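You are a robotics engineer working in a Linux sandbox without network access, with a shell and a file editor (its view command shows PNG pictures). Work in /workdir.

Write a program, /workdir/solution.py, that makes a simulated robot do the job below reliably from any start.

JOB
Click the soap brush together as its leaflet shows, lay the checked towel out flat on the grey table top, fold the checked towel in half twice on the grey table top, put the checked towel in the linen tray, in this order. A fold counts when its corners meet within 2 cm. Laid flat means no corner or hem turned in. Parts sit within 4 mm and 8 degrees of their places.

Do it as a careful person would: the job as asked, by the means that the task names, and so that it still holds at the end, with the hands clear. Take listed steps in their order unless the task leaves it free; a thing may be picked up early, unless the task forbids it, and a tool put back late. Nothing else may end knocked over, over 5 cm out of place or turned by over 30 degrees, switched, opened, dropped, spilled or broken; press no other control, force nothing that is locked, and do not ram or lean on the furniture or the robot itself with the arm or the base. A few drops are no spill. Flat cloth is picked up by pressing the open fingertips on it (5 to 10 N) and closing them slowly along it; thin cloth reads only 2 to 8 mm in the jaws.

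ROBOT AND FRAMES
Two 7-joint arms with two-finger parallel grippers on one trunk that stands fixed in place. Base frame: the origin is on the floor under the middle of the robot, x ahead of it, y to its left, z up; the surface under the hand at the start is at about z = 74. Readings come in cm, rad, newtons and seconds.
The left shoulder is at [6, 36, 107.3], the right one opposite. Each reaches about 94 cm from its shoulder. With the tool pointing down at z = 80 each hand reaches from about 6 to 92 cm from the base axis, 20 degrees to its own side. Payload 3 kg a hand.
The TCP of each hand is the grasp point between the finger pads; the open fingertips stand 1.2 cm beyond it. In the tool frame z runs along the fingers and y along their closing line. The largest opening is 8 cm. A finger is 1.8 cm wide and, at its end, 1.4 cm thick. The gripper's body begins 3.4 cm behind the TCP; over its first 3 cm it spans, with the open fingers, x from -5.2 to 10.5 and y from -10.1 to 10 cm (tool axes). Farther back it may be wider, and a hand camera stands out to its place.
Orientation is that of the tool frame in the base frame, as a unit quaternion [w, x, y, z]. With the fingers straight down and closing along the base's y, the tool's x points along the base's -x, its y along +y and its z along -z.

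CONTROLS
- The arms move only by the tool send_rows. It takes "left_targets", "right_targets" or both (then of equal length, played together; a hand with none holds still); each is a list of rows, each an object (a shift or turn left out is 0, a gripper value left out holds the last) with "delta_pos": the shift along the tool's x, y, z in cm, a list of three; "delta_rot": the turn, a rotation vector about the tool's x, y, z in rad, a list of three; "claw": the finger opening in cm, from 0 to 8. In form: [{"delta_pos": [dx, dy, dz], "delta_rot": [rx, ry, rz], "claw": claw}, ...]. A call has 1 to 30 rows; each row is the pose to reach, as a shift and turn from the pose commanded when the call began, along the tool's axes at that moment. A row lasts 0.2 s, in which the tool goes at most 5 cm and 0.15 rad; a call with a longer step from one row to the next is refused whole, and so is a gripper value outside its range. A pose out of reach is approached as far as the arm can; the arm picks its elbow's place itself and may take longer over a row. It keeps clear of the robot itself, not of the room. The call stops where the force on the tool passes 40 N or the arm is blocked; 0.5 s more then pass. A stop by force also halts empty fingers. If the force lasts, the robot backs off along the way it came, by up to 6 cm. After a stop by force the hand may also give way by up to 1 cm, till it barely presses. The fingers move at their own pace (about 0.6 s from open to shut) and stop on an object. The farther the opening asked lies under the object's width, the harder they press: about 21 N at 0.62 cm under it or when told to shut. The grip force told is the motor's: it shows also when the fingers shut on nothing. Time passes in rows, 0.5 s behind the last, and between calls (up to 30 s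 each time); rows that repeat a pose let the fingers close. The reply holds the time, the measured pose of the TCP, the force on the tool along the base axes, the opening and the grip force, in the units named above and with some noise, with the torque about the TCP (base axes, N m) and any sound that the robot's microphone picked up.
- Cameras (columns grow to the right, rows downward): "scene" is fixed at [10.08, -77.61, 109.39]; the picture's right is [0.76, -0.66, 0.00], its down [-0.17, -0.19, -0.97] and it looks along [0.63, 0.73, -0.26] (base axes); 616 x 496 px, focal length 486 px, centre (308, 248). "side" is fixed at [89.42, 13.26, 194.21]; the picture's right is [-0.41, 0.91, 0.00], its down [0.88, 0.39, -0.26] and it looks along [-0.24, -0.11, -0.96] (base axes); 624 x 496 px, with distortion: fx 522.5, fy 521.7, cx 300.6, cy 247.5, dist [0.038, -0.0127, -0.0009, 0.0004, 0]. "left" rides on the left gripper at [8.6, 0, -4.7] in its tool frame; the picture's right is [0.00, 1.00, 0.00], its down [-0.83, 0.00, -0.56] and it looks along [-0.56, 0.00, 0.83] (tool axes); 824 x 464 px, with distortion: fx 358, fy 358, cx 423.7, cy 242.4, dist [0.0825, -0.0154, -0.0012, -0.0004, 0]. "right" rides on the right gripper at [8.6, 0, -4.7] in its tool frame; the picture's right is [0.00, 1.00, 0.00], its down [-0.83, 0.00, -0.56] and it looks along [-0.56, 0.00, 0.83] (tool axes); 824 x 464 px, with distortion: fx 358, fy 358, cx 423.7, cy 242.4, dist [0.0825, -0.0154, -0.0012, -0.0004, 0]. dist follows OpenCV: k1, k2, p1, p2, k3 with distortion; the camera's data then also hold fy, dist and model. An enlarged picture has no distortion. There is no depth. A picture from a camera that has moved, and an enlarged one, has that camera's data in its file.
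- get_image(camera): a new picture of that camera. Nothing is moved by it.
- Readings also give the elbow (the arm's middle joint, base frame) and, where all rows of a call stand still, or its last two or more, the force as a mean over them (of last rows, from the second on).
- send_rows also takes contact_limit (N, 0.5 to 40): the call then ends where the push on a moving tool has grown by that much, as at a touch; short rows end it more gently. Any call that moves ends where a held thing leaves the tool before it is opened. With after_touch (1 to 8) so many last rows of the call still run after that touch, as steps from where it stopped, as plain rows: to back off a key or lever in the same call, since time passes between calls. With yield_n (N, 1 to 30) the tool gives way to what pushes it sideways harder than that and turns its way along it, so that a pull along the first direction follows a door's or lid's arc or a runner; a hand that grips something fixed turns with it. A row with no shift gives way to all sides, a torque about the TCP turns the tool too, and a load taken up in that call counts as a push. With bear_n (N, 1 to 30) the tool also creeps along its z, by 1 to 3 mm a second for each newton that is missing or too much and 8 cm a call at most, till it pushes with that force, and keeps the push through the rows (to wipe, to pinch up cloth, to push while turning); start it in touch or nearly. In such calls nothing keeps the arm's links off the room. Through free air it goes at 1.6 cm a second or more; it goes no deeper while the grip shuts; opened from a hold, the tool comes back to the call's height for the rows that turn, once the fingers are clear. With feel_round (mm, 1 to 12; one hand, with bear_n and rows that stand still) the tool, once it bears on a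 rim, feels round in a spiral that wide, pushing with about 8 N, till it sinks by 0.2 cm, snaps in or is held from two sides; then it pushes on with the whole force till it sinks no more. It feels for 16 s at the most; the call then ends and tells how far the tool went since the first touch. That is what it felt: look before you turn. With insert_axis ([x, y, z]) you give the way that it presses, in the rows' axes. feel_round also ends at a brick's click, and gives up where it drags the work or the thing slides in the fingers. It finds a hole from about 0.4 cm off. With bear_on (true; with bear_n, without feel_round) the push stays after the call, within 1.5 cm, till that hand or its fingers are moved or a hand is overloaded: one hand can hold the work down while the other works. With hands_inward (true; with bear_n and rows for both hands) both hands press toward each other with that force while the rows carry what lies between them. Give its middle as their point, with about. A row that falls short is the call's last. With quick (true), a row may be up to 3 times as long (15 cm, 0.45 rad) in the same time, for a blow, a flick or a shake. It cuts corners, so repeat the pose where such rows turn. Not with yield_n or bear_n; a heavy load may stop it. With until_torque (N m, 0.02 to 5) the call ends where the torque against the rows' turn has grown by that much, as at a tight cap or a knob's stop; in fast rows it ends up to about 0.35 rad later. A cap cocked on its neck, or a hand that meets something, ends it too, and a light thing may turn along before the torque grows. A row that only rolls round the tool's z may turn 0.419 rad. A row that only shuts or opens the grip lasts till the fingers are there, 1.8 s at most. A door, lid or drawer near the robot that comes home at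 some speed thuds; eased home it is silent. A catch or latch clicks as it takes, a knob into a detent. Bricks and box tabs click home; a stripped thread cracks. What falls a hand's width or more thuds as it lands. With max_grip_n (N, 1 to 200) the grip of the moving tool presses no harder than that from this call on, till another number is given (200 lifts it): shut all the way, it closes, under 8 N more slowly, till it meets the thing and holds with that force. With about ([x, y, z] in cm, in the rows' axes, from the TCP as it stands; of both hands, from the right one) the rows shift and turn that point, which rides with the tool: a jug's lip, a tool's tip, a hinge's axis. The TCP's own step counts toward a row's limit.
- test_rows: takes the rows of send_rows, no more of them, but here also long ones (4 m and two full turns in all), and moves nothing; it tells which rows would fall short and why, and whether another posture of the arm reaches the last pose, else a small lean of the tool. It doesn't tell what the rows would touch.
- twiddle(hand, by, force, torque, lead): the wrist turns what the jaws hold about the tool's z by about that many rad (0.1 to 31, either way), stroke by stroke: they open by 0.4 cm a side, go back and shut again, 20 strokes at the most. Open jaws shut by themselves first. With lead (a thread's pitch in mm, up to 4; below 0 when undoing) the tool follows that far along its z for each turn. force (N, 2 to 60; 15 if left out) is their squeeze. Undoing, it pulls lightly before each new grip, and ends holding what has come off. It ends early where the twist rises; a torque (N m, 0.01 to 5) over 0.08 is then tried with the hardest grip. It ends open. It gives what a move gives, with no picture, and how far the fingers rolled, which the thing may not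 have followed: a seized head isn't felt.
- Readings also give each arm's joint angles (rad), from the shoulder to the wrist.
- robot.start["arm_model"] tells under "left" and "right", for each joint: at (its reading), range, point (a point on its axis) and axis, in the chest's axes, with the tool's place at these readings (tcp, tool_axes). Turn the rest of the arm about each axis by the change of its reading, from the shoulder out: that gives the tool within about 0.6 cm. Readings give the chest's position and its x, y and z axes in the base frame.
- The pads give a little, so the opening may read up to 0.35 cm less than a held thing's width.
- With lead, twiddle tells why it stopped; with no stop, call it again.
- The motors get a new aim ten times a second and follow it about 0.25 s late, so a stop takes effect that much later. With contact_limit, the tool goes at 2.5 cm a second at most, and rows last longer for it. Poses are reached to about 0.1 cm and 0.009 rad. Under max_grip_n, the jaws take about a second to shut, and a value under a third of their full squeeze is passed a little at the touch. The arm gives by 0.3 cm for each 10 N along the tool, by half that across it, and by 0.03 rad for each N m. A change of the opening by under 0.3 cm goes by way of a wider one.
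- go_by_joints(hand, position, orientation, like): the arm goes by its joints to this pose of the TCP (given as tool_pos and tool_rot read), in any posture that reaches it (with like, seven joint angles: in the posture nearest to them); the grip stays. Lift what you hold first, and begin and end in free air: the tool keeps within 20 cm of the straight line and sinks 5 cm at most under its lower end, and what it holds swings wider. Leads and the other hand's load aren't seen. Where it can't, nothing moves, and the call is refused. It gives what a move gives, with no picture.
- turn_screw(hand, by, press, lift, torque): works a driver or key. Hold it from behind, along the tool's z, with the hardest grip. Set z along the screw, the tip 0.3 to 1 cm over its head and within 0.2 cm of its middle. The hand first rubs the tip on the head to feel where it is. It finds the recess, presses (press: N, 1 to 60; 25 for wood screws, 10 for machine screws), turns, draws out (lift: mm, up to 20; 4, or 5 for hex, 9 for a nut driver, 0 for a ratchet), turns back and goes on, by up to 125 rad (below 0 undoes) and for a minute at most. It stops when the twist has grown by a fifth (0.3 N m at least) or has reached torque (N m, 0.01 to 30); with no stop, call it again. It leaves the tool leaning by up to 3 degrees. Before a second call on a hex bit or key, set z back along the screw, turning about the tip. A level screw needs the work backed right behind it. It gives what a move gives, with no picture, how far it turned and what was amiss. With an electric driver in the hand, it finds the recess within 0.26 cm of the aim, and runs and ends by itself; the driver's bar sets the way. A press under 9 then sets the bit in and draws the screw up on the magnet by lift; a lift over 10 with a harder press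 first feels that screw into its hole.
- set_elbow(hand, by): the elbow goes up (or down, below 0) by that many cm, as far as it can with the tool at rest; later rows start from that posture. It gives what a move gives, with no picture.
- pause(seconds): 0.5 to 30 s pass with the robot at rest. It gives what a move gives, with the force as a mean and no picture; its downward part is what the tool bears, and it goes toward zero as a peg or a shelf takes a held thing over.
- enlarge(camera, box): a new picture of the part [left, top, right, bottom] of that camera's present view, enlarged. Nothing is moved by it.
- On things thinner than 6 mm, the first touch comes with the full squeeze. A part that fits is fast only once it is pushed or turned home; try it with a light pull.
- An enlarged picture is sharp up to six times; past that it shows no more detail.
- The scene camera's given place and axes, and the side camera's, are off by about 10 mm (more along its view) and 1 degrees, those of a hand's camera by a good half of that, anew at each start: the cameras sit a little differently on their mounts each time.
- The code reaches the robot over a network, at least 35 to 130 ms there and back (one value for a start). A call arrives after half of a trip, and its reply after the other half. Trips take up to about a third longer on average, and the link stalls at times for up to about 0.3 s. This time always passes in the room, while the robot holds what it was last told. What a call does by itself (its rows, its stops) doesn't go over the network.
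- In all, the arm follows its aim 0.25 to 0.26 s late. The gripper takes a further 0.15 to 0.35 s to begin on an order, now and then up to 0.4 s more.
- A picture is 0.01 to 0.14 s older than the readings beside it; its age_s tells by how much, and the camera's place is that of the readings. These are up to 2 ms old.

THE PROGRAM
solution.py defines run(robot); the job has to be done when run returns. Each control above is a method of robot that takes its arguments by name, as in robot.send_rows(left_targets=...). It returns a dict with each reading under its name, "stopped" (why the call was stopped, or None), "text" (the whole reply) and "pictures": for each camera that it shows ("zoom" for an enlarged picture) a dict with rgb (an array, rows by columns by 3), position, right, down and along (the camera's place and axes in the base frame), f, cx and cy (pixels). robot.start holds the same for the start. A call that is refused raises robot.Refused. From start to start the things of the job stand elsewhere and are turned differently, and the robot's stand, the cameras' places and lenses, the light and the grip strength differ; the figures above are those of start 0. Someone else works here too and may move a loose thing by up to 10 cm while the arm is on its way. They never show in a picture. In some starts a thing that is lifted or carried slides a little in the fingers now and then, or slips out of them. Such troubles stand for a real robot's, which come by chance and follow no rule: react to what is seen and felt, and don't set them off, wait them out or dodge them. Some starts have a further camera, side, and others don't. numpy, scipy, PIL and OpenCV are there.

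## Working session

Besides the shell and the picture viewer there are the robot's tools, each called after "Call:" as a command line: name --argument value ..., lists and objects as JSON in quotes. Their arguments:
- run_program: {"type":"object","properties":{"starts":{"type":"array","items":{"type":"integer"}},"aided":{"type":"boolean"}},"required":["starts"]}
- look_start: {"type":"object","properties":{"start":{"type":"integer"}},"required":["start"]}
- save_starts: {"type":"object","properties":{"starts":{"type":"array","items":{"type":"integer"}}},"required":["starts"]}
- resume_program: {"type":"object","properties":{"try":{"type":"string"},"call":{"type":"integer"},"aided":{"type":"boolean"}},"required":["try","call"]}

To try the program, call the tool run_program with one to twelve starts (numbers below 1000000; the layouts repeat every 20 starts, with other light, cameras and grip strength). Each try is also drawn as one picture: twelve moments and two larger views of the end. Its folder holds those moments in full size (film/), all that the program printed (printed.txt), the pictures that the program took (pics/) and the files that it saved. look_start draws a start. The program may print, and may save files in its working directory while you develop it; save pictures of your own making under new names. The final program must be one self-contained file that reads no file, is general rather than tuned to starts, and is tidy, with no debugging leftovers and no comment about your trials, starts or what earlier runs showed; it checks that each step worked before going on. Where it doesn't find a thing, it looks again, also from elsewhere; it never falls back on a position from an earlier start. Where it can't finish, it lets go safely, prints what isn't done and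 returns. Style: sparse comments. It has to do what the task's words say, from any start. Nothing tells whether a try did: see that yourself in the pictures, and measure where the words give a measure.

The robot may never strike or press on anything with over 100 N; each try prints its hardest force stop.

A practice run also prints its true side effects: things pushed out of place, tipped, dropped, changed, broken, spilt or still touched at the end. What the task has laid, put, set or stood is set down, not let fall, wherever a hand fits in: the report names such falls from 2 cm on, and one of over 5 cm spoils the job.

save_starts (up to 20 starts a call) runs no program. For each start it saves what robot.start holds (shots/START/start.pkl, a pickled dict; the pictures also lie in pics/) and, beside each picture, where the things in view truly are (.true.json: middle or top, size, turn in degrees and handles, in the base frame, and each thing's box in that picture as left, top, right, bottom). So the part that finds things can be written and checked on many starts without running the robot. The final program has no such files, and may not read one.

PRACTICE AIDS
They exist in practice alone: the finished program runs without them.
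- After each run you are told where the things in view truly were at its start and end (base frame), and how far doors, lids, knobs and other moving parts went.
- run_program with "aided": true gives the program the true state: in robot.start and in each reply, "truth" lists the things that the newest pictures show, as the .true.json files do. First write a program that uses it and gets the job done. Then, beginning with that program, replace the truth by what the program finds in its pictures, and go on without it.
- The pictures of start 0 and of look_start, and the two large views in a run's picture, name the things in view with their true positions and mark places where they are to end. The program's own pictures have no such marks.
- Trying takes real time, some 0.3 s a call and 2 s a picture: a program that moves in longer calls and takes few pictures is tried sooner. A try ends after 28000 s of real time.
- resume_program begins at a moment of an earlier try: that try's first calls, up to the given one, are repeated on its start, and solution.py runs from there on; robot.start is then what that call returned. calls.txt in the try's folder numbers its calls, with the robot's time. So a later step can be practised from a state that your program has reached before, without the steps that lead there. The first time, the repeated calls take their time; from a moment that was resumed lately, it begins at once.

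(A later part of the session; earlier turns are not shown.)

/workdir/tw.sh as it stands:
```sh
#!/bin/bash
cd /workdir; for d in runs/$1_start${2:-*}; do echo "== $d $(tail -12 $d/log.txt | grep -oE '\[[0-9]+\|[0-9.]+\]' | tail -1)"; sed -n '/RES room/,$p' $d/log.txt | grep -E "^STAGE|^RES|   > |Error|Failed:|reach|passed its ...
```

```bash
cd /workdir; ./tw.sh 151 | sed -E 's/ ?[lr] 0\.[0-9]+;//g; s/c\[[^;]*;//g; s/mid\[[^]]*\] //; s/ \]/]/g' | cut -c1-230
```

```text
== runs/151_start100 
RES room [61 9] H15;
 S -1 @116 open 0.23;hang l 54.4;span 45.39;span 44.68;140 unwind;
 S -1 @142 open 0.55;hang l 52.9;span 51.13;weave r 47;span 33.63;
 S -1 @185 open 0.91 dg 7.0/5.0;hang l 53.65;span 44.02;span 44.93;209 unwind;210 unwind;
 S -1 @215 open 0.49;hang l 55.45;span 54.76;237 open_diagonal<unravel 40N;LOST stopped in row 9 (right hand): the force on the tool 40N at 40 N (the readings are from after the stop); the commanded pose is now the measured one;24
 S -1 @247 open 0.18;hang l 40.6;hang r 52.45;span 48.34;weave l 59;span 35.26;293 unwind;
 S -1 @295 open 0.89 dg 4.5/9.4;hang l 51.55;span 47.45;weave r 35;span 35.16;327 lay<unravel out of reach;LOST the hand fell short of its aim;333 unwind;
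 S -1 @335 open 0.22 PAIRS L01 [-1.4 1.1] [-2.1 0.9];hang l 40.15;hang r 44.95;LOST stopped in row 11 (left hand): the held thing left the tool; the commanded pose is now the measured one;369 unwind;
 S -1 @371 L[20.4 22] W[17 16.2] r3.0 b3.6 a0.205 open 0.2;hang l 42.7;hang r 45.85;hang l 42.25;hang r 50.35;span 43.97;span 43.79;431 unwind;
 S -1 @433 open 0.83;turn 0.18 0.15;439 unwind;l 2.0 r 2.05;LOST the pinch did not take the cloth as it should;448 stand_over<find out of reach;449 unwind;450 unwind;
 S -1 @455 open 0.88 dg 0.3/15.8;hang l 52.0;span 47.4;weave r 36;span 26.04;
 S -1 @490 L[34 36.1] W[33 32] r1.1 b1.5 a0.730 open 0.75;<run_path>.Failed: time is up;
== runs/151_start101 
RES room [65 -4] D6;
 S -1 @115 open 0.22;hang l 55.6;span 52.45;weave r 35;span 42.06;
 S -1 @159 L[47 45.3] W[33.3 31.9] r1.8 b2.5 a0.963 open 0.95 dg 0.2/4.2;hang l 49.45;178 trail<unravel out of reach;LOST the hand fell short of its aim;181 stand_over<find out of reach;182 unwind;
 S -1 @184 open 0.19;hang l 46.9;hang r 54.85;span 56.58;weave l 56;span 39.37;
 S -1 @231 L[43.9 41.9] W[33.2 32.3] r0.7 b0.4 a0.910 open 0.89 dg 3.8/6.5;turn 0.69 0.31;LOST no room for the hand;
 S -1 @235 L[44 41.9] W[33.2 32.4] r0.6 b0.4 a0.909 open 0.89 dg 3.8/6.5;turn 0.65 0.26;LOST no room for the hand;
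 S -1 @239 L[44 41.9] W[33.2 32.3] r0.7 b0.4 a0.910 open 0.89 dg 3.8/6.5;turn 0.66 0.25;LOST no room for the hand;
 S -1 @243 L[44 41.9] W[33.2 32.3] r0.7 b0.3 a0.909 open 0.89 dg 3.8/6.5;hang l 57.25;span 55.95;weave r 35;span 41.44;
 S -1 @278 L[43.7 42.4] W[32.4 32.3] r1.4 b1.0 a0.901 open 0.89 dg 4.9/6.1;turn 1.08 0.57;LOST no room for the hand;
 S -1 @282 L[43.6 42.4] W[32.4 32.4] r1.4 b1.0 a0.899 open 0.89 dg 4.9/6.1;turn 1.14 0.62;LOST no room for the hand;
 S -1 @286 L[43.7 42.3] W[32.4 32.4] r1.4 b1.0 a0.900 open 0.89 dg 4.9/6.1;turn 1.04 0.61;LOST no room for the hand;
 S -1 @290 L[43.7 42.3] W[32.4 32.3] r1.4 b1.0 a0.900 open 0.89 dg 4.9/6.1;hang l 55.6;span 52.53;312 peek<open_diagonal out of reach;weave r 37;r 1.35;span 42.62;323 stand_over<find out of reach;324 unwind;
 S -1 @326 L[44 43.8] W[33.1 30.6] r0.7 b0.5 a0.911 open 0.89 dg 10.1/5.4;turn 0.12 0.28;l 2.31 r 2.0;LOST the pinch did not take the cloth as it should;341 unwind;
 S -1 @343 L[44.4 44.2] W[30.6 30.6] r0.7 b0.6 a0.870 open 0.92 dg 5.2/5.2;turn 0.2 0.75;LOST no room for the hand;
 S -1 @347 L[44.4 44.2] W[30.6 30.5] r0.7 b0.6 a0.869 open 0.92 dg 5.2/5.2;turn 0.12 0.77;LOST no room for the hand;
 S -1 @351 L[44.4 44.2] W[30.6 30.5] r0.7 b0.6 a0.870 open 0.92 dg 5.2/5.2;hang l 53.2;span 53.82;weave r 34;span 38.82;
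 S -1 @386 L[42.3 42.5] W[31.6 32.9] r1.0 b0.4 a0.893 open 0.87 dg 8.0/5.6;turn 0.15 0.18;395 take_jutting<turn_over out of reach;LOST the hand fell short of its aim;398 unwind;
 S -1 @400 L[43.1 43.7] W[30.7 30.5] r0.6 b0.7 a0.849 open 0.9 dg 6.8/5.5;turn 0.28 0.87;LOST no room for the hand;
 S -1 @404 L[43.1 43.7] W[30.7 30.6] r0.5 b0.6 a0.850 open 0.9 dg 6.8/5.5;turn 0.28 0.75;LOST no room for the hand;
 S -1 @408 L[43.1 43.7] W[30.7 30.6] r0.6 b0.6 a0.850 open 0.9 dg 6.8/5.5;hang l 51.4;span 53.11;weave r 24;r 1.29;span 39.31;
 S -1 @443 L[41.2 41] W[32 28.9] r0.9 b0.5 a0.800 open 0.77;turn 0.11 0.16;452 take_jutting<turn_over out of reach;LOST the hand fell short of its aim;455 unwind;456 unwind;
 S -1 @458 L[41.3 40.9] W[30.5 29.9] r1.0 b1.3 a0.792 open 0.84;LOST the pinch did not take the cloth as it should;
 S -1 @469 L[41.3 41.1] W[30.7 29.9] r0.9 b1.3 a0.795 open 0.84;hang l 52.15;span 50.67;weave r 38;r 1.37;span 38.95;
 S -1 @504 L[42.3 42.2] W[31.7 31.3] r1.6 b0.6 a0.879 open 0.86 dg 11.8/5.0;turn 0.13 0.29;513 take_jutting<turn_over out of reach;LOST the hand fell short of its aim;516 unwind;517 unwind;
 S -1 @519 L[43.1 44] W[30.2 30.3] r1.1 b1.5 a0.845 open 0.89 dg 10.2/4.1;<run_path>.Failed: time is up;
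== runs/151_start102 
RES room [66 -2] H6;
 S -1 @134 open 0.24;hang l 53.65;span 48.23;weave r 54;span 29.06;
 S -1 @177 open 0.83;hang r 55.0;span 49.77;weave l 51;span 36.23;
 S -1 @212 open 0.84;turn 0.12 0.45;LOST no room for the hand;
 S -1 @216 open 0.84;turn 0.14 0.49;LOST no room for the hand;
 S -1 @220 open 0.84;turn 0.1 0.46;LOST no room for the hand;
 S -1 @224 open 0.84;hang l 49.45;243 trail<unravel out of reach;LOST the hand fell short of its aim;246 stand_over<find out of reach;247 unwind;
 S -1 @249 L[18 19.8] W[15.5 16.1] r3.1 b3.8 a0.174 open 0.17;LOST the pinch did not take the cloth as it should;
 S -1 @260 open 0.18;hang l 23.95;hang r 45.4;hang l 50.5;span 49.41;weave r 54;span 41.5;334 unwind;
 S -1 @336 L[42.6 44] W[30.7 30.1] r2.8 b2.2 a0.791 open 0.77;turn 0.15 0.15;l 0.29
 S -1 @353 L[42.9 42.7] W[33.7 33.5] r0.7 b0.6 a0.922 open 0.91 dg 6.6/7.2;turn 0.13 0.35;l 0.29
 S -1 @370 L[42.9 42.8] W[33.7 33.6] r0.7 b0.4 a0.923 open 0.9 dg 6.4/6.7;turn 0.11 0.1;l 0.3
 S -1 @387 L[43 42.6] W[33.8 33.7] r0.7 b0.4 a0.926 open 0.91 dg 6.4/7.1;turn 0.17 0.37;l 0.32
 S -1 @404 L[42.8 42.7] W[33.7 33.5] r0.7 b0.4 a0.921 open 0.91 dg 6.4/6.8;hang l 47.65;hang r 54.85;span 41.1;span 40.23;
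 S -1 @441 open 0.51;hang l 56.2;span 43.13;span 39.31;466 unwind;
 S -1 @468 open 0.49;hang l 49.3;hang r 45.85;hang l 50.35;span 50.7;weave r 44;span 37.31;
 S -1 @543 L[46.4 43] W[33 33.8] r3.1 b3.7 a0.926 open 0.9 dg 0.6/7.3;<run_path>.Failed: time is up;
== runs/151_start103 
RES room [61 11] H15;
 S -1 @111 open 0.2;hang l 48.85;hang r 45.85;hang l 47.35;hang r 51.55;span 41.95;span 42.48;171 unwind;172 unwind;
 S -1 @177 open 0.5;hang l 57.1;span 50.38;weave r 36;span 38.87;213 unwind;
 S -1 @215 open 0.79;turn 0.1 0.86;LOST no room for the hand;
 S -1 @219 open 0.79;turn 0.08 0.79;LOST no room for the hand;
 S -1 @223 open 0.79;turn 0.08 0.79;LOST no room for the hand;
 S -1 @227 open 0.79;hang l 53.95;span 50.69;weave r 47;span 36.26;269 unwind;
 S -1 @271 open 0.73;turn 0.11 0.23;l 1.13 r 1.14;287 unwind;288 unwind;
 S -1 @290 L[43.8 41.5] W[33.9 33.4] r1.4 b0.5 a0.919 open 0.89 dg 7.6/5.6;turn 0.29 0.12;299 take_jutting<turn_over out of reach;LOST the hand fell short of its aim;301 stand_over<find out of reach;302 unwind;303 unwind;
 S -1 @305 L[44.2 42.9] W[30.9 31] r0.6 b0.3 a0.868 open 0.91 dg 7.1/4.1;turn 0.27 0.15;LOST no room for the hand;
 S -1 @309 L[44.2 42.9] W[30.9 31] r0.6 b0.3 a0.868 open 0.91 dg 7.1/4.1;turn 0.25 0.09;LOST no room for the hand;
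 S -1 @313 L[44.2 42.9] W[30.9 31] r0.6 b0.3 a0.866 open 0.91 dg 7.1/4.1;hang l 53.65;span 51.07;weave r 32;span 39.72;
 S -1 @348 L[42 42.7] W[29.1 28.3] r1.4 b0.9 a0.789 open 0.76;turn 0.07 0.22;357 take_jutting<turn_over out of reach;LOST the hand fell short of its aim;360 unwind;361 unwind;
 S -1 @366 L[42.3 42.6] W[26.9 27.8] r1.1 b1.2 a0.733 open 0.77;turn 0.99 0.25;367 touch<drag other arm;LOST stopped in row 9 (left hand): the arm was blocked (hand on the other arm); the commanded pose is now the measured one;370
 S -1 @375 L[42.3 42.5] W[26.9 27.8] r1.1 b1.1 a0.733 open 0.77;turn 0.95 0.24;376 touch<drag other arm;LOST stopped in row 10 (left hand): the arm was blocked (hand on the other arm); the commanded pose is now the measured one;37
 S -1 @384 L[42.4 42.6] W[27 27.9] r1.2 b1.2 a0.734 open 0.77;hang l 50.35;hang r 52.3;span 41.58;span 40.19;
 S -1 @421 open 0.46;hang l 52.15;span 49.53;weave r 28;span 41.98;455 unwind;
 S -1 @457 L[47 46.6] W[28.5 28.9] r3.2 b4.1 a0.815 open 0.79;turn 0.09 0.31;466 take_jutting<turn_over out of reach;LOST the hand fell short of its aim;468 stand_over<find out of reach;469 unwind;470 unwind;
 S -1 @475 L[47.2 47.4] W[27.5 25.5] r1.1 b0.8 a0.812 open 0.86 dg 2.8/7.6;turn 0.3 0.2;LOST no room for the hand;
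 S -1 @482 L[47.2 47.4] W[27.4 25.5] r1.0 b0.9 a0.811 open 0.86 dg 2.8/7.6;turn 0.31 0.21;LOST no room for the hand;
 S -1 @489 L[47.3 47.4] W[27.5 25.5] r1.1 b0.9 a0.812 open 0.86 dg 2.8/7.6;hang l 52.3;span 46.63;weave r 28;span 39.23;
 S -1 @527 open 0.44;hang l 54.85;span 50.06;weave r 46;span 34.0;577 unwind;
 S -1 @579 L[42.4 39.9] W[33 33.2] r1.6 b2.0 a0.878 open 0.84;<run_path>.Failed: time is up;
== runs/151_start104 
RES room [66 2] D6;
 S -1 @111 open 0.25;hang l 58.3;span 53.37;weave r 37;span 41.96;
 S -1 @146 L[46.3 45.3] W[32.7 32] r3.2 b3.0 a0.923 open 0.9 dg 0.5/6.8;turn 0.65 0.59;LOST no room for the hand;
 S -1 @150 L[46.2 45.3] W[32.6 32] r3.2 b2.9 a0.923 open 0.9 dg 0.5/6.8;skim 3 2.92 -2;
 S -1 @156 L[44.2 46.1] W[32.6 31.7] r0.8 b0.3 a0.921 open 0.93 dg 0.3/4.7;smooth;
 S -1 @163 L[44.5 46.2] W[31.8 31.5] r0.9 b1.0 a0.908 open 0.92 dg 0.1/5.6;turn 0.33 0.3;LOST no room for the hand;
 S -1 @167 L[44.4 46.2] W[31.8 31.5] r0.9 b1.0 a0.907 open 0.92 dg 0.1/5.6;skim 3 0.97 -2;
 S -1 @173 L[44.5 46.2] W[31.8 31.5] r0.8 b0.8 a0.908 open 0.92 dg 0.1/5.2;turn 0.33 0.22;LOST no room for the hand;
 S -1 @177 L[44.5 46.1] W[31.8 31.5] r0.8 b0.8 a0.907 open 0.92 dg 0.1/5.2;skim 3 0.79 -2;
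 S -1 @183 L[44.4 46.1] W[31.8 31.4] r0.7 b0.5 a0.906 open 0.94 dg 0.0/4.8;smooth;
 S -1 @190 L[44.5 46] W[31.4 31] r0.7 b0.7 a0.897 open 0.93 dg 0.0/5.2;smooth;
 S -1 @200 L[44.5 45.5] W[30.7 30.6] r0.9 b0.7 a0.876 open 0.92 dg 0.2/5.4;turn 0.53 0.32;LOST no room for the hand;
 S -1 @207 L[44.5 45.5] W[30.7 30.6] r0.9 b0.7 a0.878 open 0.92 dg 0.2/5.4;hang l 53.95;span 55.1;weave r 34;span 42.08;
 S -1 @242 L[47.2 46] W[33.5 32.3] r1.3 b1.6 a0.986 open 0.97 dg -0.2/1.3;turn 0.89 0.44;LOST no room for the hand;
 S -1 @246 L[47.2 46.1] W[33.5 32.3] r1.3 b1.6 a0.984 open 0.97 dg -0.2/1.3;skim 1 1.65 -2;
 S -1 @252 L[47.1 46.9] W[33.4 32.7] r1.6 b2.0 a1.004 open 0.98 dg -0.3/1.3;turn 0.53 0.83;LOST no room for the hand;
 S -1 @256 L[47.2 46.9] W[33.4 32.8] r1.6 b2.0 a1.005 open 0.98 dg -0.3/1.3;skim 1 1.98 -2;
 S -1 @262 L[47.2 46.9] W[33.5 32.8] r1.6 b2.0 a1.006 open 0.98 dg -0.3/1.3;turn 0.55 0.84;LOST no room for the hand;
 S -1 @266 L[47.2 46.9] W[33.4 32.7] r1.6 b2.1 a1.002 open 0.98 dg -0.3/1.3;skim 1 2.06 -2;
 S -1 @272 L[47.2 46.9] W[33.4 32.8] r1.6 b2.0 a1.005 open 0.98 dg -0.3/1.3;turn 0.45 0.85;LOST no room for the hand;
 S -1 @276 L[47.2 46.9] W[33.5 32.8] r1.6 b2.0 a1.004 open 0.98 dg -0.3/1.3;skim 1 2.01 -2;
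 S -1 @282 L[47 47.1] W[33.5 33] r1.3 b1.9 a1.006 open 0.99 dg -0.6/1.1;LOST the pinch did not take the cloth as it should;
 S -1 @296 L[46.9 46.7] W[33.3 33] r1.2 b1.8 a0.997 open 0.97 dg 0.3/1.5;turn 0.37 0.14;308 take_jutting<turn_over out of reach;LOST the hand fell short of its aim;311 unwind;312 unwind;
 S -1 @317 L[47.1 46.7] W[29.9 30.5] r1.3 b1.7 a0.906 open 0.96 dg 0.7/1.5;turn 0.33 0.8;LOST no room for the hand;
 S -1 @324 L[47.1 46.7] W[29.8 30.5] r1.3 b1.8 a0.905 open 0.96 dg 0.7/1.5;hang l 54.55;r 1.4;span 45.08;span 45.86;
 S -1 @352 open 0.53;hang l 49.3;hang r 51.25;span 56.73;weave l 44;span 41.77;397 stand_over<find out of reach;398 unwind;399 unwind;
 S -1 @404 open 0.51;hang l 44.5;hang r 48.55;hang l 48.7;hang r 57.55;span 54.06;weave l 44;span 41.23;498 unwind;
 S -1 @503 open 0.4;508 slide<pinch 40N;hang l 54.85;span 52.22;weave r 35;span 41.25;
 S -1 @539 L[45.9 44.6] W[32.2 32] r1.8 b1.1 a0.949 open 0.93 dg 1.6/2.8;smooth;
 S 0 @546 L[45.9 47.1] W[32.5 32.5] r1.3 b0.9 a0.988 open 0.96 dg 0.8/2.2;l 0.29
 S 1 @557 L[47.3 47.3] W[16.6 16.6] r0.6 b0.3 a0.505 open 0.5 PAIRS L01 [ 0 -0.1] [-0.4 -1.6];<run_path>.Failed: time is up;
== runs/151_start105 
RES room [56 -4] H6;
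 S -1 @130 open 0.26;hang l 53.5;span 45.42;span 38.49;155 unwind;156 unwind;
 S -1 @161 open 0.27;hang l 49.45;hang r 48.85;hang l 48.85;hang r 48.7;span 43.48;span 42.03;230 unwind;
 S -1 @232 open 0.55;hang l 52.6;span 48.53;weave r 25;LOST stopped in row 6 (left hand): the held thing left the tool; the commanded pose is now the measured one;266 unwind;
 S -1 @268 open 0.17;hang l 41.5;hang r 46.75;hang l 52.75;span 52.05;weave r 37;span 38.69;
 S -1 @327 L[46.7 44.4] W[32.7 32.9] r3.4 b4.0 a0.928 open 0.91 dg 1.0/6.3;turn 0.59 0.24;l 0.16343 unwind;344 unwind;
 S -1 @346 L[46.9 45.7] W[33.1 32.9] r1.2 b0.8 a0.982 open 0.96 dg 0.4/2.1;skim 3 0.75 -2;
 S -1 @352 L[47.1 45.7] W[33.1 33.1] r1.1 b0.6 a0.987 open 0.96 dg 0.4/1.8;smooth;
 S -1 @359 L[46.8 47] W[33.2 33.1] r0.8 b0.8 a1.002 open 0.97 dg 0.1/1.6;turn 0.21 0.27;l 0.21375 unwind;
 S -1 @377 L[47.2 46.3] W[33.3 33.6] r1.2 b1.0 a1.003 open 0.97 dg -0.0/1.6;skim 0 1.02 -2;
 S 0 @386 L[47.5 47.5] W[32.8 32.6] r0.5 b0.4 a0.993 open 0.99 dg -0.4/0.4;l 0.29396 unwind;
 S 1 @398 L[47.7 47.2] W[16.7 16.7] r0.7 b0.8 a0.508 open 0.5 PAIRS L23 [0.2 0.1] [-0.1 0.7];JUT 1.9;jut 1.68 -0.02;OFF 0;l 2.0;JUT 1.5;jut 1.47 0.03;OFF -0.35;l 1.98;JUT 1.9;432 unwind;jut 1.69 -0.01;OFF -0.35;l 2.01;LOST the dou
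 S -1 @449 L[47.2 47.1] W[14.5 14.4] r0.4 b0.2 a0.435 open 0.51 PAIRS L23 [0.2 0.1] [0 0.7];hang l 43.0;hang r 53.35;span 51.98;weave l 46;span 37.15;
 S -1 @504 open 0.37;hang l 26.95;523 trail<unravel out of reach;LOST the hand fell short of its aim;526 stand_over<find out of reach;527 unwind;
 S -1 @529 L[16.7 17.7] W[15.3 14.5] r1.4 b1.7 a0.163 open 0.16;<run_path>.Failed: time is up;
== runs/151_start106 
RES room [71 6] H15;
 S -1 @111 L[22.4 21.9] W[18.2 17.5] r2.9 b3.8 a0.237 open 0.23;hang l 51.55;span 50.06;weave r 41;span 39.97;
 S -1 @146 open 0.88 dg 13.2/1.5;turn 0.22 0.22;LOST no room for the hand;
 S -1 @150 open 0.88 dg 13.2/1.5;skim 0 5.36 -2;skim 1 0.92 -2;158 unwind;
 S 0 @160 L[47.3 47.6] W[33.5 33.4] r0.8 b0.6 a1.017 open 0.99 dg -0.3/-0.3;l 0.25
 S 1 @171 L[47.6 47.5] W[16.9 17.1] r0.8 b0.4 a0.515 open 0.5 PAIRS L23 [0 0.5] [-0.2 0.2];JUT 1.9;jut 1.67 0.06;OFF 0;l 1.72;JUT 1.9;jut 1.6 -0.12;OFF 0;l 1.97;JUT 1.9;jut 1.79 -0.0;OFF 0;l 1.99;LOST the doubled towel could not b
 S -1 @221 L[47.1 47.3] W[14.2 14.2] r0.5 b0.2 a0.432 open 0.49 PAIRS L23 [-0.3 1] [-0.3 0.1];hang l 43.3;hang r 56.8;span 44.84;span 44.16;
 S -1 @258 open 0.57;hang l 54.25;276 peek<take_corner out of reach;278 touch<pinch out of reach;LOST the hand fell short of its aim;279 let_go<stow out of reach;281 stand_over<find out of reach;282 unwind;283 unwind;
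 S -1 @288 open 0.39;LOST the pinch did not take the cloth as it should;
 S -1 @302 open 0.39;hang l 35.95;hang r 50.65;span 39.35;span 39.31;
 S -1 @339 open 0.65;turn 0.62 0.72;LOST no room for the hand;
 S -1 @343 open 0.65;turn 0.46 0.73;LOST no room for the hand;
 S -1 @347 open 0.65;turn 0.46 0.7;LOST no room for the hand;
 S -1 @351 open 0.65;hang r 53.5;span 52.54;weave l 54;span 36.66;
 S -1 @389 open 0.4;LOST the pinch did not take the cloth as it should;
 S -1 @403 open 0.39;hang l 27.25;417 touch<pinch out of reach;LOST the hand fell short of its aim;419 stand_over<find out of reach;420 unwind;
 S -1 @425 open 0.26 PAIRS L23 [-2.8 -0.4] [-8.6 -1.1];hang l 47.5;hang r 43.75;hang l 49.45;span 48.38;weave r 35;span 34.01;
 S -1 @484 L[42.6 40.3] W[33.3 33.6] r0.7 b0.6 a0.892 open 0.87 dg 6.7/9.4;turn 0.31 0.26;LOST no room for the hand;
 S -1 @488 L[42.7 40.3] W[33.3 33.6] r0.7 b0.5 a0.892 open 0.87 dg 6.7/9.4;turn 0.23 0.43;LOST no room for the hand;
 S -1 @492 L[42.7 40.3] W[33.3 33.6] r0.7 b0.5 a0.892 open 0.87 dg 6.7/9.4;turn 0.37 0.22;LOST no room for the hand;
 S -1 @496 L[42.6 40.3] W[33.3 33.6] r0.7 b0.6 a0.891 open 0.87 dg 6.7/9.4;hang l 60.85;508 touch<pinch out of reach;LOST the hand fell short of its aim;509 let_go<stow out of reach;511 stand_over<find out of reach;512 unwind;513 
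 S -1 @518 open 0.35;hang l 49.45;hang r 48.55;hang l 47.5;hang r 45.55;hang l 51.7;span 43.79;span 44.21;590 unwind;
 S -1 @592 open 0.57;<run_path>.Failed: time is up;
== runs/151_start107 
RES room [61 8] D6;
 S -1 @126 L[23.6 22.4] W[15.3 16.6] r2.9 b2.3 a0.226 open 0.21;l 1.06;hang l 53.2;span 51.51;weave r 40;span 39.02;160 unwind;
 S -1 @162 L[46.9 43.7] W[33.3 32.3] r1.4 b1.4 a0.956 open 0.94 dg 1.2/2.6;turn 0.17 0.2;171 take_jutting<turn_over out of reach;LOST the hand fell short of its aim;173 stand_over<find out of reach;174 unwind;175 unwind;
 S -1 @177 L[46.3 46.3] W[30.5 29.9] r0.5 b0.5 a0.897 open 0.95 dg 0.3/0.5;turn 0.31 0.15;LOST no room for the hand;
 S -1 @181 L[46.3 46.3] W[30.5 29.9] r0.5 b0.5 a0.897 open 0.95 dg 0.3/0.5;turn 0.31 0.17;LOST no room for the hand;
 S -1 @185 L[46.3 46.3] W[30.5 29.9] r0.5 b0.4 a0.896 open 0.95 dg 0.3/0.5;hang l 56.35;span 56.93;weave r 46;213 slide<pinch 40N;span 40.49;
 S -1 @230 open 0.88 dg 0.1/4.0;turn 0.74 0.36;LOST no room for the hand;
 S -1 @234 open 0.88 dg 0.1/4.0;turn 0.73 0.29;LOST no room for the hand;
 S -1 @238 open 0.88 dg 0.1/4.0;skim 2 0.83 -2;skim 3 4.93 -2;
 S -1 @250 open 0.86 dg 0.0/6.1;turn 0.18 0.2;256 unwind;l 0.17267 unwind;
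 S 0 @269 L[47.1 45.7] W[33.5 33.9] r1.5 b0.4 a1.001 open 0.97 dg -0.2/0.8;l 0.3
 S 1 @280 L[47.4 47.1] W[16.8 16.8] r0.8 b0.3 a0.513 open 0.5 PAIRS L01 [-0.1 -0.3] [-0.2 -0.1];JUT 1.5;jut 1.19 -0.56;OFF -0.35;304 unwind;
 S 2 @306 L[24.3 23.4] W[17.5 16.8] r0.4 b0.5 a0.262 open 0.25 SPREAD 1.3 x[-0.2 -0.1 0.2 0] y[-0.4 -0.4 0.6 0.3];
 S 2 @320 L[23.6 23.9] W[16.6 16.8] r0.6 b0.7 a0.255 open 0.25 SPREAD 1.0 x[-0 -0 0.1 -0] y[-0.3 -0.2 0.2 0.2];RES TRAY [[11.8, 7.8], [13.1, -8.7], [-10.7, -10.5], [-11.7, 6.3]];hang l 58.45;span 56.93;weave r 33;span 42.19;
 S -1 @355 L[46.8 44.8] W[31.6 33] r2.2 b1.2 a0.962 open 0.94 dg -0.1/2.8;smooth;
 S -1 @362 L[46.6 47.1] W[32.6 33] r0.9 b1.0 a0.994 open 0.97 dg -0.8/2.3;skim 0 0.99 -2;
 S -1 @368 L[46.6 47.1] W[32.6 33.1] r1.0 b1.0 a0.995 open 0.97 dg -0.8/1.4;turn 0.67 0.27;377 take_jutting<turn_over out of reach;LOST the hand fell short of its aim;380 unwind;381 unwind;
 S -1 @383 L[46.8 46.9] W[29.6 30.4] r0.6 b0.5 a0.902 open 0.96 dg -0.8/1.1;turn 0.18 0.35;LOST no room for the hand;
 S -1 @387 L[46.8 46.9] W[29.6 30.4] r0.6 b0.5 a0.902 open 0.96 dg -0.8/1.1;turn 0.16 0.49;LOST no room for the hand;
 S -1 @391 L[46.8 46.9] W[29.6 30.4] r0.7 b0.6 a0.901 open 0.96 dg -0.8/1.1;hang l 57.85;span 56.94;weave r 32;span 42.17;
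 S -1 @426 L[46.7 44.5] W[31.2 33] r2.6 b0.9 a0.951 open 0.93 dg -0.1/2.8;turn 0.12 0.25;435 take_jutting<turn_over out of reach;LOST the hand fell short of its aim;437 stand_over<find out of reach;438 unwind;439 unwind;
 S -1 @441 L[46.2 46] W[29.9 30.3] r0.9 b0.5 a0.892 open 0.95 dg -0.5/1.4;turn 0.27 0.55;LOST no room for the hand;
 S -1 @445 L[46.2 46] W[29.9 30.3] r0.9 b0.5 a0.892 open 0.95 dg -0.5/1.4;turn 0.32 0.7;LOST no room for the hand;
 S -1 @449 L[46.2 46] W[29.8 30.2] r0.9 b0.5 a0.891 open 0.95 dg -0.5/1.4;hang l 58.0;span 57.02;weave r 33;LOST stopped in row 2 (left hand): the force on the tool changed by as much as was asked; the commanded pose now lies on t
 S -1 @485 L[23.1 22.3] W[11.2 13.2] r3.1 b3.6 a0.172 open 0.17;LOST the pinch did not take the cloth as it should;
 S -1 @496 L[24.2 23.1] W[11.5 13] r2.8 b3.2 a0.180 open 0.18;hang l 23.65;hang r 55.75;span 56.96;weave l 38;535 slide<pinch 40N;span 42.09;559 unwind;
 S -1 @561 L[47.2 45.5] W[32.1 32.9] r1.7 b1.5 a0.980 open 0.96 dg -0.8/4.5;<run_path>.Failed: time is up;
== runs/151_start108 
RES room [61 3] H6;
 S -1 @125 open 0.24;LOST the pinch did not take the cloth as it should;
 S -1 @139 open 0.24;hang l 37.75;hang r 46.75;hang l 52.45;span 49.66;weave r 35;span 37.83;205 unwind;
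 S -1 @207 open 0.8;turn 0.17 0.86;208 touch<drag other arm;LOST stopped in row 9 (left hand): the arm was blocked (hand on the other arm); the commanded pose is now the measured one;211 unwind;
 S -1 @213 open 0.8;turn 0.24 0.86;214 touch<drag other arm;LOST stopped in row 9 (left hand): the arm was blocked (hand on the other arm); the commanded pose is now the measured one;217 unwind;
 S -1 @219 open 0.8;turn 0.18 0.81;220 touch<drag other arm;LOST stopped in row 9 (left hand): the arm was blocked (hand on the other arm); the commanded pose is now the measured one;223 unwind;
 S -1 @225 open 0.8;l 1.53;LOST stopped in row 5 (left hand): the held thing left the tool; the commanded pose is now the measured one;
 S -1 @237 open 0.81;hang r 26.35;l 1.44;hang l 52.75;LOST stopped in row 3 (left hand): the held thing left the tool; the commanded pose is now the measured one;
 S -1 @273 L[17.1 20.3] W[15.3 17] r2.1 b2.7 a0.184 open 0.18;hang l 23.8;hang r 39.85;hang l 52.3;span 51.79;weave r 34;span 40.78;
 S -1 @332 L[46.4 46.2] W[29.2 33.2] r1.2 b1.7 a0.943 open 0.92 dg 2.2/6.4;turn 0.79 0.11;l 1.71 r 1.66;LOST the pinch did not take the cloth as it should;
 S -1 @348 L[47.1 46.8] W[30.8 30.6] r0.5 b0.7 a0.922 open 0.97 dg -0.3/4.7;turn 0.44 0.27;349 touch<drag 40N;LOST stopped in row 7 (right hand): the force on the tool 40N at 43 N (the readings are from after the stop) (hand on th
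 S -1 @354 L[47.2 46.8] W[30.8 30.6] r0.5 b0.7 a0.922 open 0.97 dg -0.3/4.7;turn 0.46 0.27;355 touch<drag other arm;LOST stopped in row 8 (left hand): the arm was blocked (hand on the other arm); the commanded pose is now the meas
 S -1 @360 L[47.2 46.8] W[30.8 30.6] r0.6 b0.8 a0.922 open 0.97 dg -0.3/4.7;hang l 52.15;span 47.29;weave r 48;span 36.1;
 S -1 @403 open 0.77;hang l 47.8;hang r 46.45;hang l 48.85;hang r 50.2;span 44.76;span 44.03;463 unwind;464 unwind;
 S -1 @466 open 0.54;hang l 54.25;span 51.14;weave r 28;span 37.26;
 S -1 @501 open 0.87 dg 4.0/8.6;turn 0.76 0.09;l 2.0 r 1.99;LOST the pinch did not take the cloth as it should;
 S -1 @517 L[46.8 44.8] W[28.1 30] r1.6 b2.3 a0.878 open 0.92 dg 2.5/6.3;<run_path>.Failed: time is up;
== runs/151_start109 
RES room [60 6] H15;
 S -1 @111 open 0.23;hang l 52.45;span 47.41;weave r 32;span 35.39;143 lay<unravel out of reach;LOST the hand fell short of its aim;149 unwind;
 S -1 @151 L[34.4 34.7] W[ 9.8 10] r1.9 b2.8 a0.217 open 0.22;hang l 40.15;hang r 49.15;hang l 43.0;194 trail<unravel out of reach;LOST the hand fell short of its aim;197 stand_over<find out of reach;198 unwind;199 unwind;
 S -1 @201 L[18.1 16.4] W[15.5 13.7] r2.5 b3.3 a0.155 open 0.16;hang l 31.6;hang r 52.15;span 49.18;weave l 54;span 36.09;
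 S -1 @267 open 0.46;hang l 54.55;span 46.04;weave r 62;span 30.41;317 unwind;
 S -1 @319 L[46.8 43.9] W[32.2 32.6] r2.5 b3.1 a0.943 open 0.91 dg 1.8/6.7;turn 0.05 0.08;l 0.19335 unwind;
 S -1 @337 L[47.1 46.2] W[29.7 30] r0.9 b1.2 a0.895 open 0.87 dg 3.0/6.5;turn 0.55 0.28;l 0.0LOST the pinch did not take the cloth as it should;352 unwind;
 S -1 @357 L[46.6 47.1] W[26.4 26.9] r0.8 b0.7 a0.805 open 0.84;turn 0.43 0.4;358 touch<drag other arm;LOST stopped in row 9 (left hand): the arm was blocked (hand on the other arm); the commanded pose is now the measured one;361 
 S -1 @366 L[46.6 47.1] W[26.4 26.9] r0.8 b0.7 a0.806 open 0.84;turn 0.35 0.31;367 touch<drag 40N;LOST stopped in row 9 (left hand): the force on the tool 40N at 40 N (the readings are from after the stop) (hand on the other arm);
 S -1 @375 L[46.5 47.2] W[26.5 26.9] r0.8 b0.7 a0.806 open 0.84;LOST the pinch did not take the cloth as it should;
 S -1 @389 L[46.9 47.4] W[26.4 26.9] r0.9 b0.9 a0.812 open 0.85;hang r 28.15;hang l 34.9;hang r 34.75;hang l 49.9;span 42.35;span 40.45;
 S -1 @450 open 0.53;hang l 49.0;hang r 49.3;hang l 47.2;hang r 47.5;hang l 45.85;518 trail<unravel out of reach;LOST the hand fell short of its aim;521 stand_over<find out of reach;522 unwind;523 unwind;
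 S -1 @525 open 0.19;<run_path>.Failed: time is up;
== runs/151_start110 
RES room [51 -4] D6;
 S -1 @111 open 0.21;hang l 53.8;r 1.33;span 56.98;LOST the towel slipped out;
 S -1 @135 open 0.26;hang l 44.2;hang r 60.85;span 48.5;weave l 49;span 42.03;
 S -1 @182 L[47 45] W[31.9 32.8] r1.3 b0.7 a0.958 open 0.94 dg 0.2/3.6;smooth;
 S -1 @189 L[46.9 47] W[32.9 33] r1.4 b1.1 a1.005 open 0.98 dg -0.5/3.0;skim 2 1.14 -2;
 S -1 @195 L[45.5 46.1] W[33.2 33.4] r1.0 b1.3 a0.984 open 0.96 dg 1.0/2.8;turn 0.08 0.25;196 touch<drag 40N;LOST stopped in row 12 (right hand): the force on the tool 40N at 40 N (the readings are from after the stop); the comman
 S -1 @200 L[45.9 46.2] W[33.2 33.4] r1.1 b1.4 a0.990 open 0.96 dg 0.7/2.7;skim 2 1.36 -2;
 S -1 @209 open 0.79;hang l 56.95;224 slide<pinch 40N;span 55.1;weave r 43;span 40.05;252 unwind;
 S -1 @254 open 0.8;turn 0.47 1.08;255 touch<drag other arm;LOST stopped in row 10 (left hand): the arm was blocked (hand on the other arm); the commanded pose is now the measured one;258 unwind;
 S -1 @260 open 0.8;turn 0.43 1.02;261 touch<drag other arm;LOST stopped in row 10 (left hand): the arm was blocked (hand on the other arm); the commanded pose is now the measured one;264 unwind;
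 S -1 @266 open 0.8;turn 0.45 0.99;267 touch<drag 40N;LOST stopped in row 9 (left hand): the force on the tool 40N at 40 N (the readings are from after the stop) (hand on the other arm); the commanded pose is now the measured one;
 S -1 @272 open 0.8;l 1.53;LOST stopped in row 12 (left hand): the held thing left the tool; the commanded pose is now the measured one;
 S -1 @288 open 0.48;hang r 34.3;hang l 47.95;317 slide<pinch 40N;hang r 57.85;span 55.14;weave l 60;span 40.01;347 unwind;
 S -1 @349 L[43.5 42.4] W[33 32] r1.3 b0.8 a0.903 open 0.88 dg 6.0/4.7;turn 0.52 0.26;350 touch<drag other arm;LOST the hand fell short of its aim;353 unwind;
 S -1 @355 L[43.5 42.4] W[33 31.9] r1.3 b0.7 a0.903 open 0.88 dg 6.0/4.7;turn 0.48 0.27;356 touch<drag 40N;LOST stopped in row 9 (right hand): the force on the tool 40N at 40 N (the readings are from after the stop) (hand on the o
 S -1 @361 L[43.5 42.4] W[33 32] r1.3 b0.7 a0.903 open 0.88 dg 6.0/4.7;turn 0.31 0.31;l 0.25377 unwind;378 unwind;
 S -1 @380 L[43.9 42.2] W[32.2 33.5] r1.0 b0.7 a0.918 open 0.89 dg 5.2/5.3;turn 0.29 0.21;l 0.0LOST the pinch did not take the cloth as it should;395 unwind;396 unwind;
 S -1 @398 L[44.5 43.8] W[31 30.8] r0.5 b0.7 a0.879 open 0.93 dg 5.1/3.1;hang l 57.1;span 54.22;weave r 45;r 1.36;span 40.77;
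 S -1 @442 L[43.9 42] W[31.7 31.3] r2.0 b0.5 a0.894 open 0.87 dg 5.6/4.6;turn 0.15 0.11;l 0.2458 unwind;
 S -1 @460 L[44.2 43.4] W[33.6 33.4] r0.6 b0.4 a0.943 open 0.92 dg 4.8/3.9;turn 0.22 0.11;469 take_jutting<turn_over out of reach;LOST the hand fell short of its aim;471 stand_over<find out of reach;472 unwind;473 unwind;
 S -1 @475 L[44.3 44.2] W[30.7 31.1] r0.3 b0.2 a0.880 open 0.92 dg 5.0/3.1;turn 0.16 0.24;476 touch<drag other arm;LOST stopped in row 10 (left hand): the arm was blocked (hand on the other arm); the commanded pose is now the meas
 S -1 @481 L[44.3 44.2] W[30.7 31.1] r0.3 b0.2 a0.880 open 0.92 dg 5.0/3.1;turn 0.14 0.17;482 touch<drag other arm;LOST stopped in row 10 (left hand): the arm was blocked (hand on the other arm); the commanded pose is now the meas
 S -1 @487 L[44.3 44.2] W[30.7 31.1] r0.3 b0.2 a0.880 open 0.92 dg 5.0/3.1;hang l 60.85;r 1.33;span 57.1;weave r 34;span 41.87;
 S -1 @522 L[46.9 45.1] W[33 32] r1.3 b0.9 a0.959 open 0.94 dg 0.3/2.9;smooth;
 S 0 @529 L[46.9 47.3] W[33.1 33] r0.9 b1.1 a1.004 open 0.97 dg -0.3/2.4;l 0.27
 S 1 @540 L[47.7 47.6] W[16.9 16.9] r0.7 b0.4 a0.519 open 0.51 PAIRS L23 [1.2 2] [-0.2 0.1];<run_path>.Failed: time is up;
== runs/151_start111 
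RES room [66 14] H6;
 S -1 @119 L[24.4 22.6] W[17.6 17] r3.3 b4.4 a0.228 open 0.22;l 1.29;hang l 45.25;hang r 48.7;hang l 52.15;span 41.43;span 42.11;167 unwind;
 S -1 @169 open 0.53;hang l 51.25;span 47.5;weave r 49;span 34.98;
 S -1 @220 open 0.84;turn 0.58 0.5;LOST no room for the hand;
 S -1 @224 open 0.84;hang l 51.7;span 48.31;weave r 38;span 36.42;258 unwind;
 S -1 @260 L[46.8 43.8] W[33.4 33.5] r1.3 b1.6 a0.985 open 0.96 dg 0.8/5.5;turn 0.11 0.5;LOST no room for the hand;
 S -1 @264 L[46.9 43.8] W[33.5 33.5] r1.3 b1.6 a0.985 open 0.96 dg 0.8/5.5;skim 1 1.61 -2;
 S -1 @270 L[46.8 45.9] W[33.5 33.4] r1.3 b1.7 a1.006 open 0.98 dg -0.0/5.4;turn 0.27 0.22;l 1.7 r 1.42;LOST the pinch did not take the cloth as it should;285 unwind;286 unwind;
 S -1 @288 L[47.1 45.6] W[30.9 31.2] r1.3 b1.7 a0.925 open 0.97 dg -0.1/5.2;turn 0.12 0.21;LOST no room for the hand;
 S -1 @292 L[47.1 45.7] W[30.9 31.2] r1.3 b1.8 a0.925 open 0.97 dg -0.1/5.2;skim 1 1.75 -2;
 S -1 @301 L[46.9 46.1] W[33.6 33.5] r1.5 b2.0 a1.010 open 0.98 dg -0.3/5.4;turn 0.11 0.19;LOST no room for the hand;
 S -1 @308 L[46.9 46.1] W[33.6 33.5] r1.5 b2.0 a1.009 open 0.98 dg -0.3/5.4;skim 1 1.98 None;
 S -1 @314 L[46.9 46.1] W[33.6 33.5] r1.5 b2.0 a1.010 open 0.98 dg -0.3/5.4;hang l 52.15;LOST stopped in row 2 (left hand): the held thing left the tool; the commanded pose is now the measured one;
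 S -1 @345 open 0.19;hang l 39.85;hang r 50.35;span 42.7;span 42.14;381 unwind;
 S -1 @386 open 0.38;hang l 51.1;span 46.61;weave r 70;span 31.95;430 unwind;
 S -1 @432 open 0.73;turn 0.54 0.09;l 2.0 r 1.69;LOST the pinch did not take the cloth as it should;447 unwind;448 unwind;
 S -1 @453 open 0.88 dg 1.0/10.9;hang l 50.35;hang r 50.65;span 47.79;weave l 51;span 37.63;
 S -1 @508 open 0.73;turn 0.25 0.48;512 slide<drag 40N;515 unwind;l 1.91 r 1.77;LOST the pinch did not take the cloth as it should;525 unwind;526 unwind;
 S -1 @531 open 0.79;<run_path>.Failed: time is up;
```

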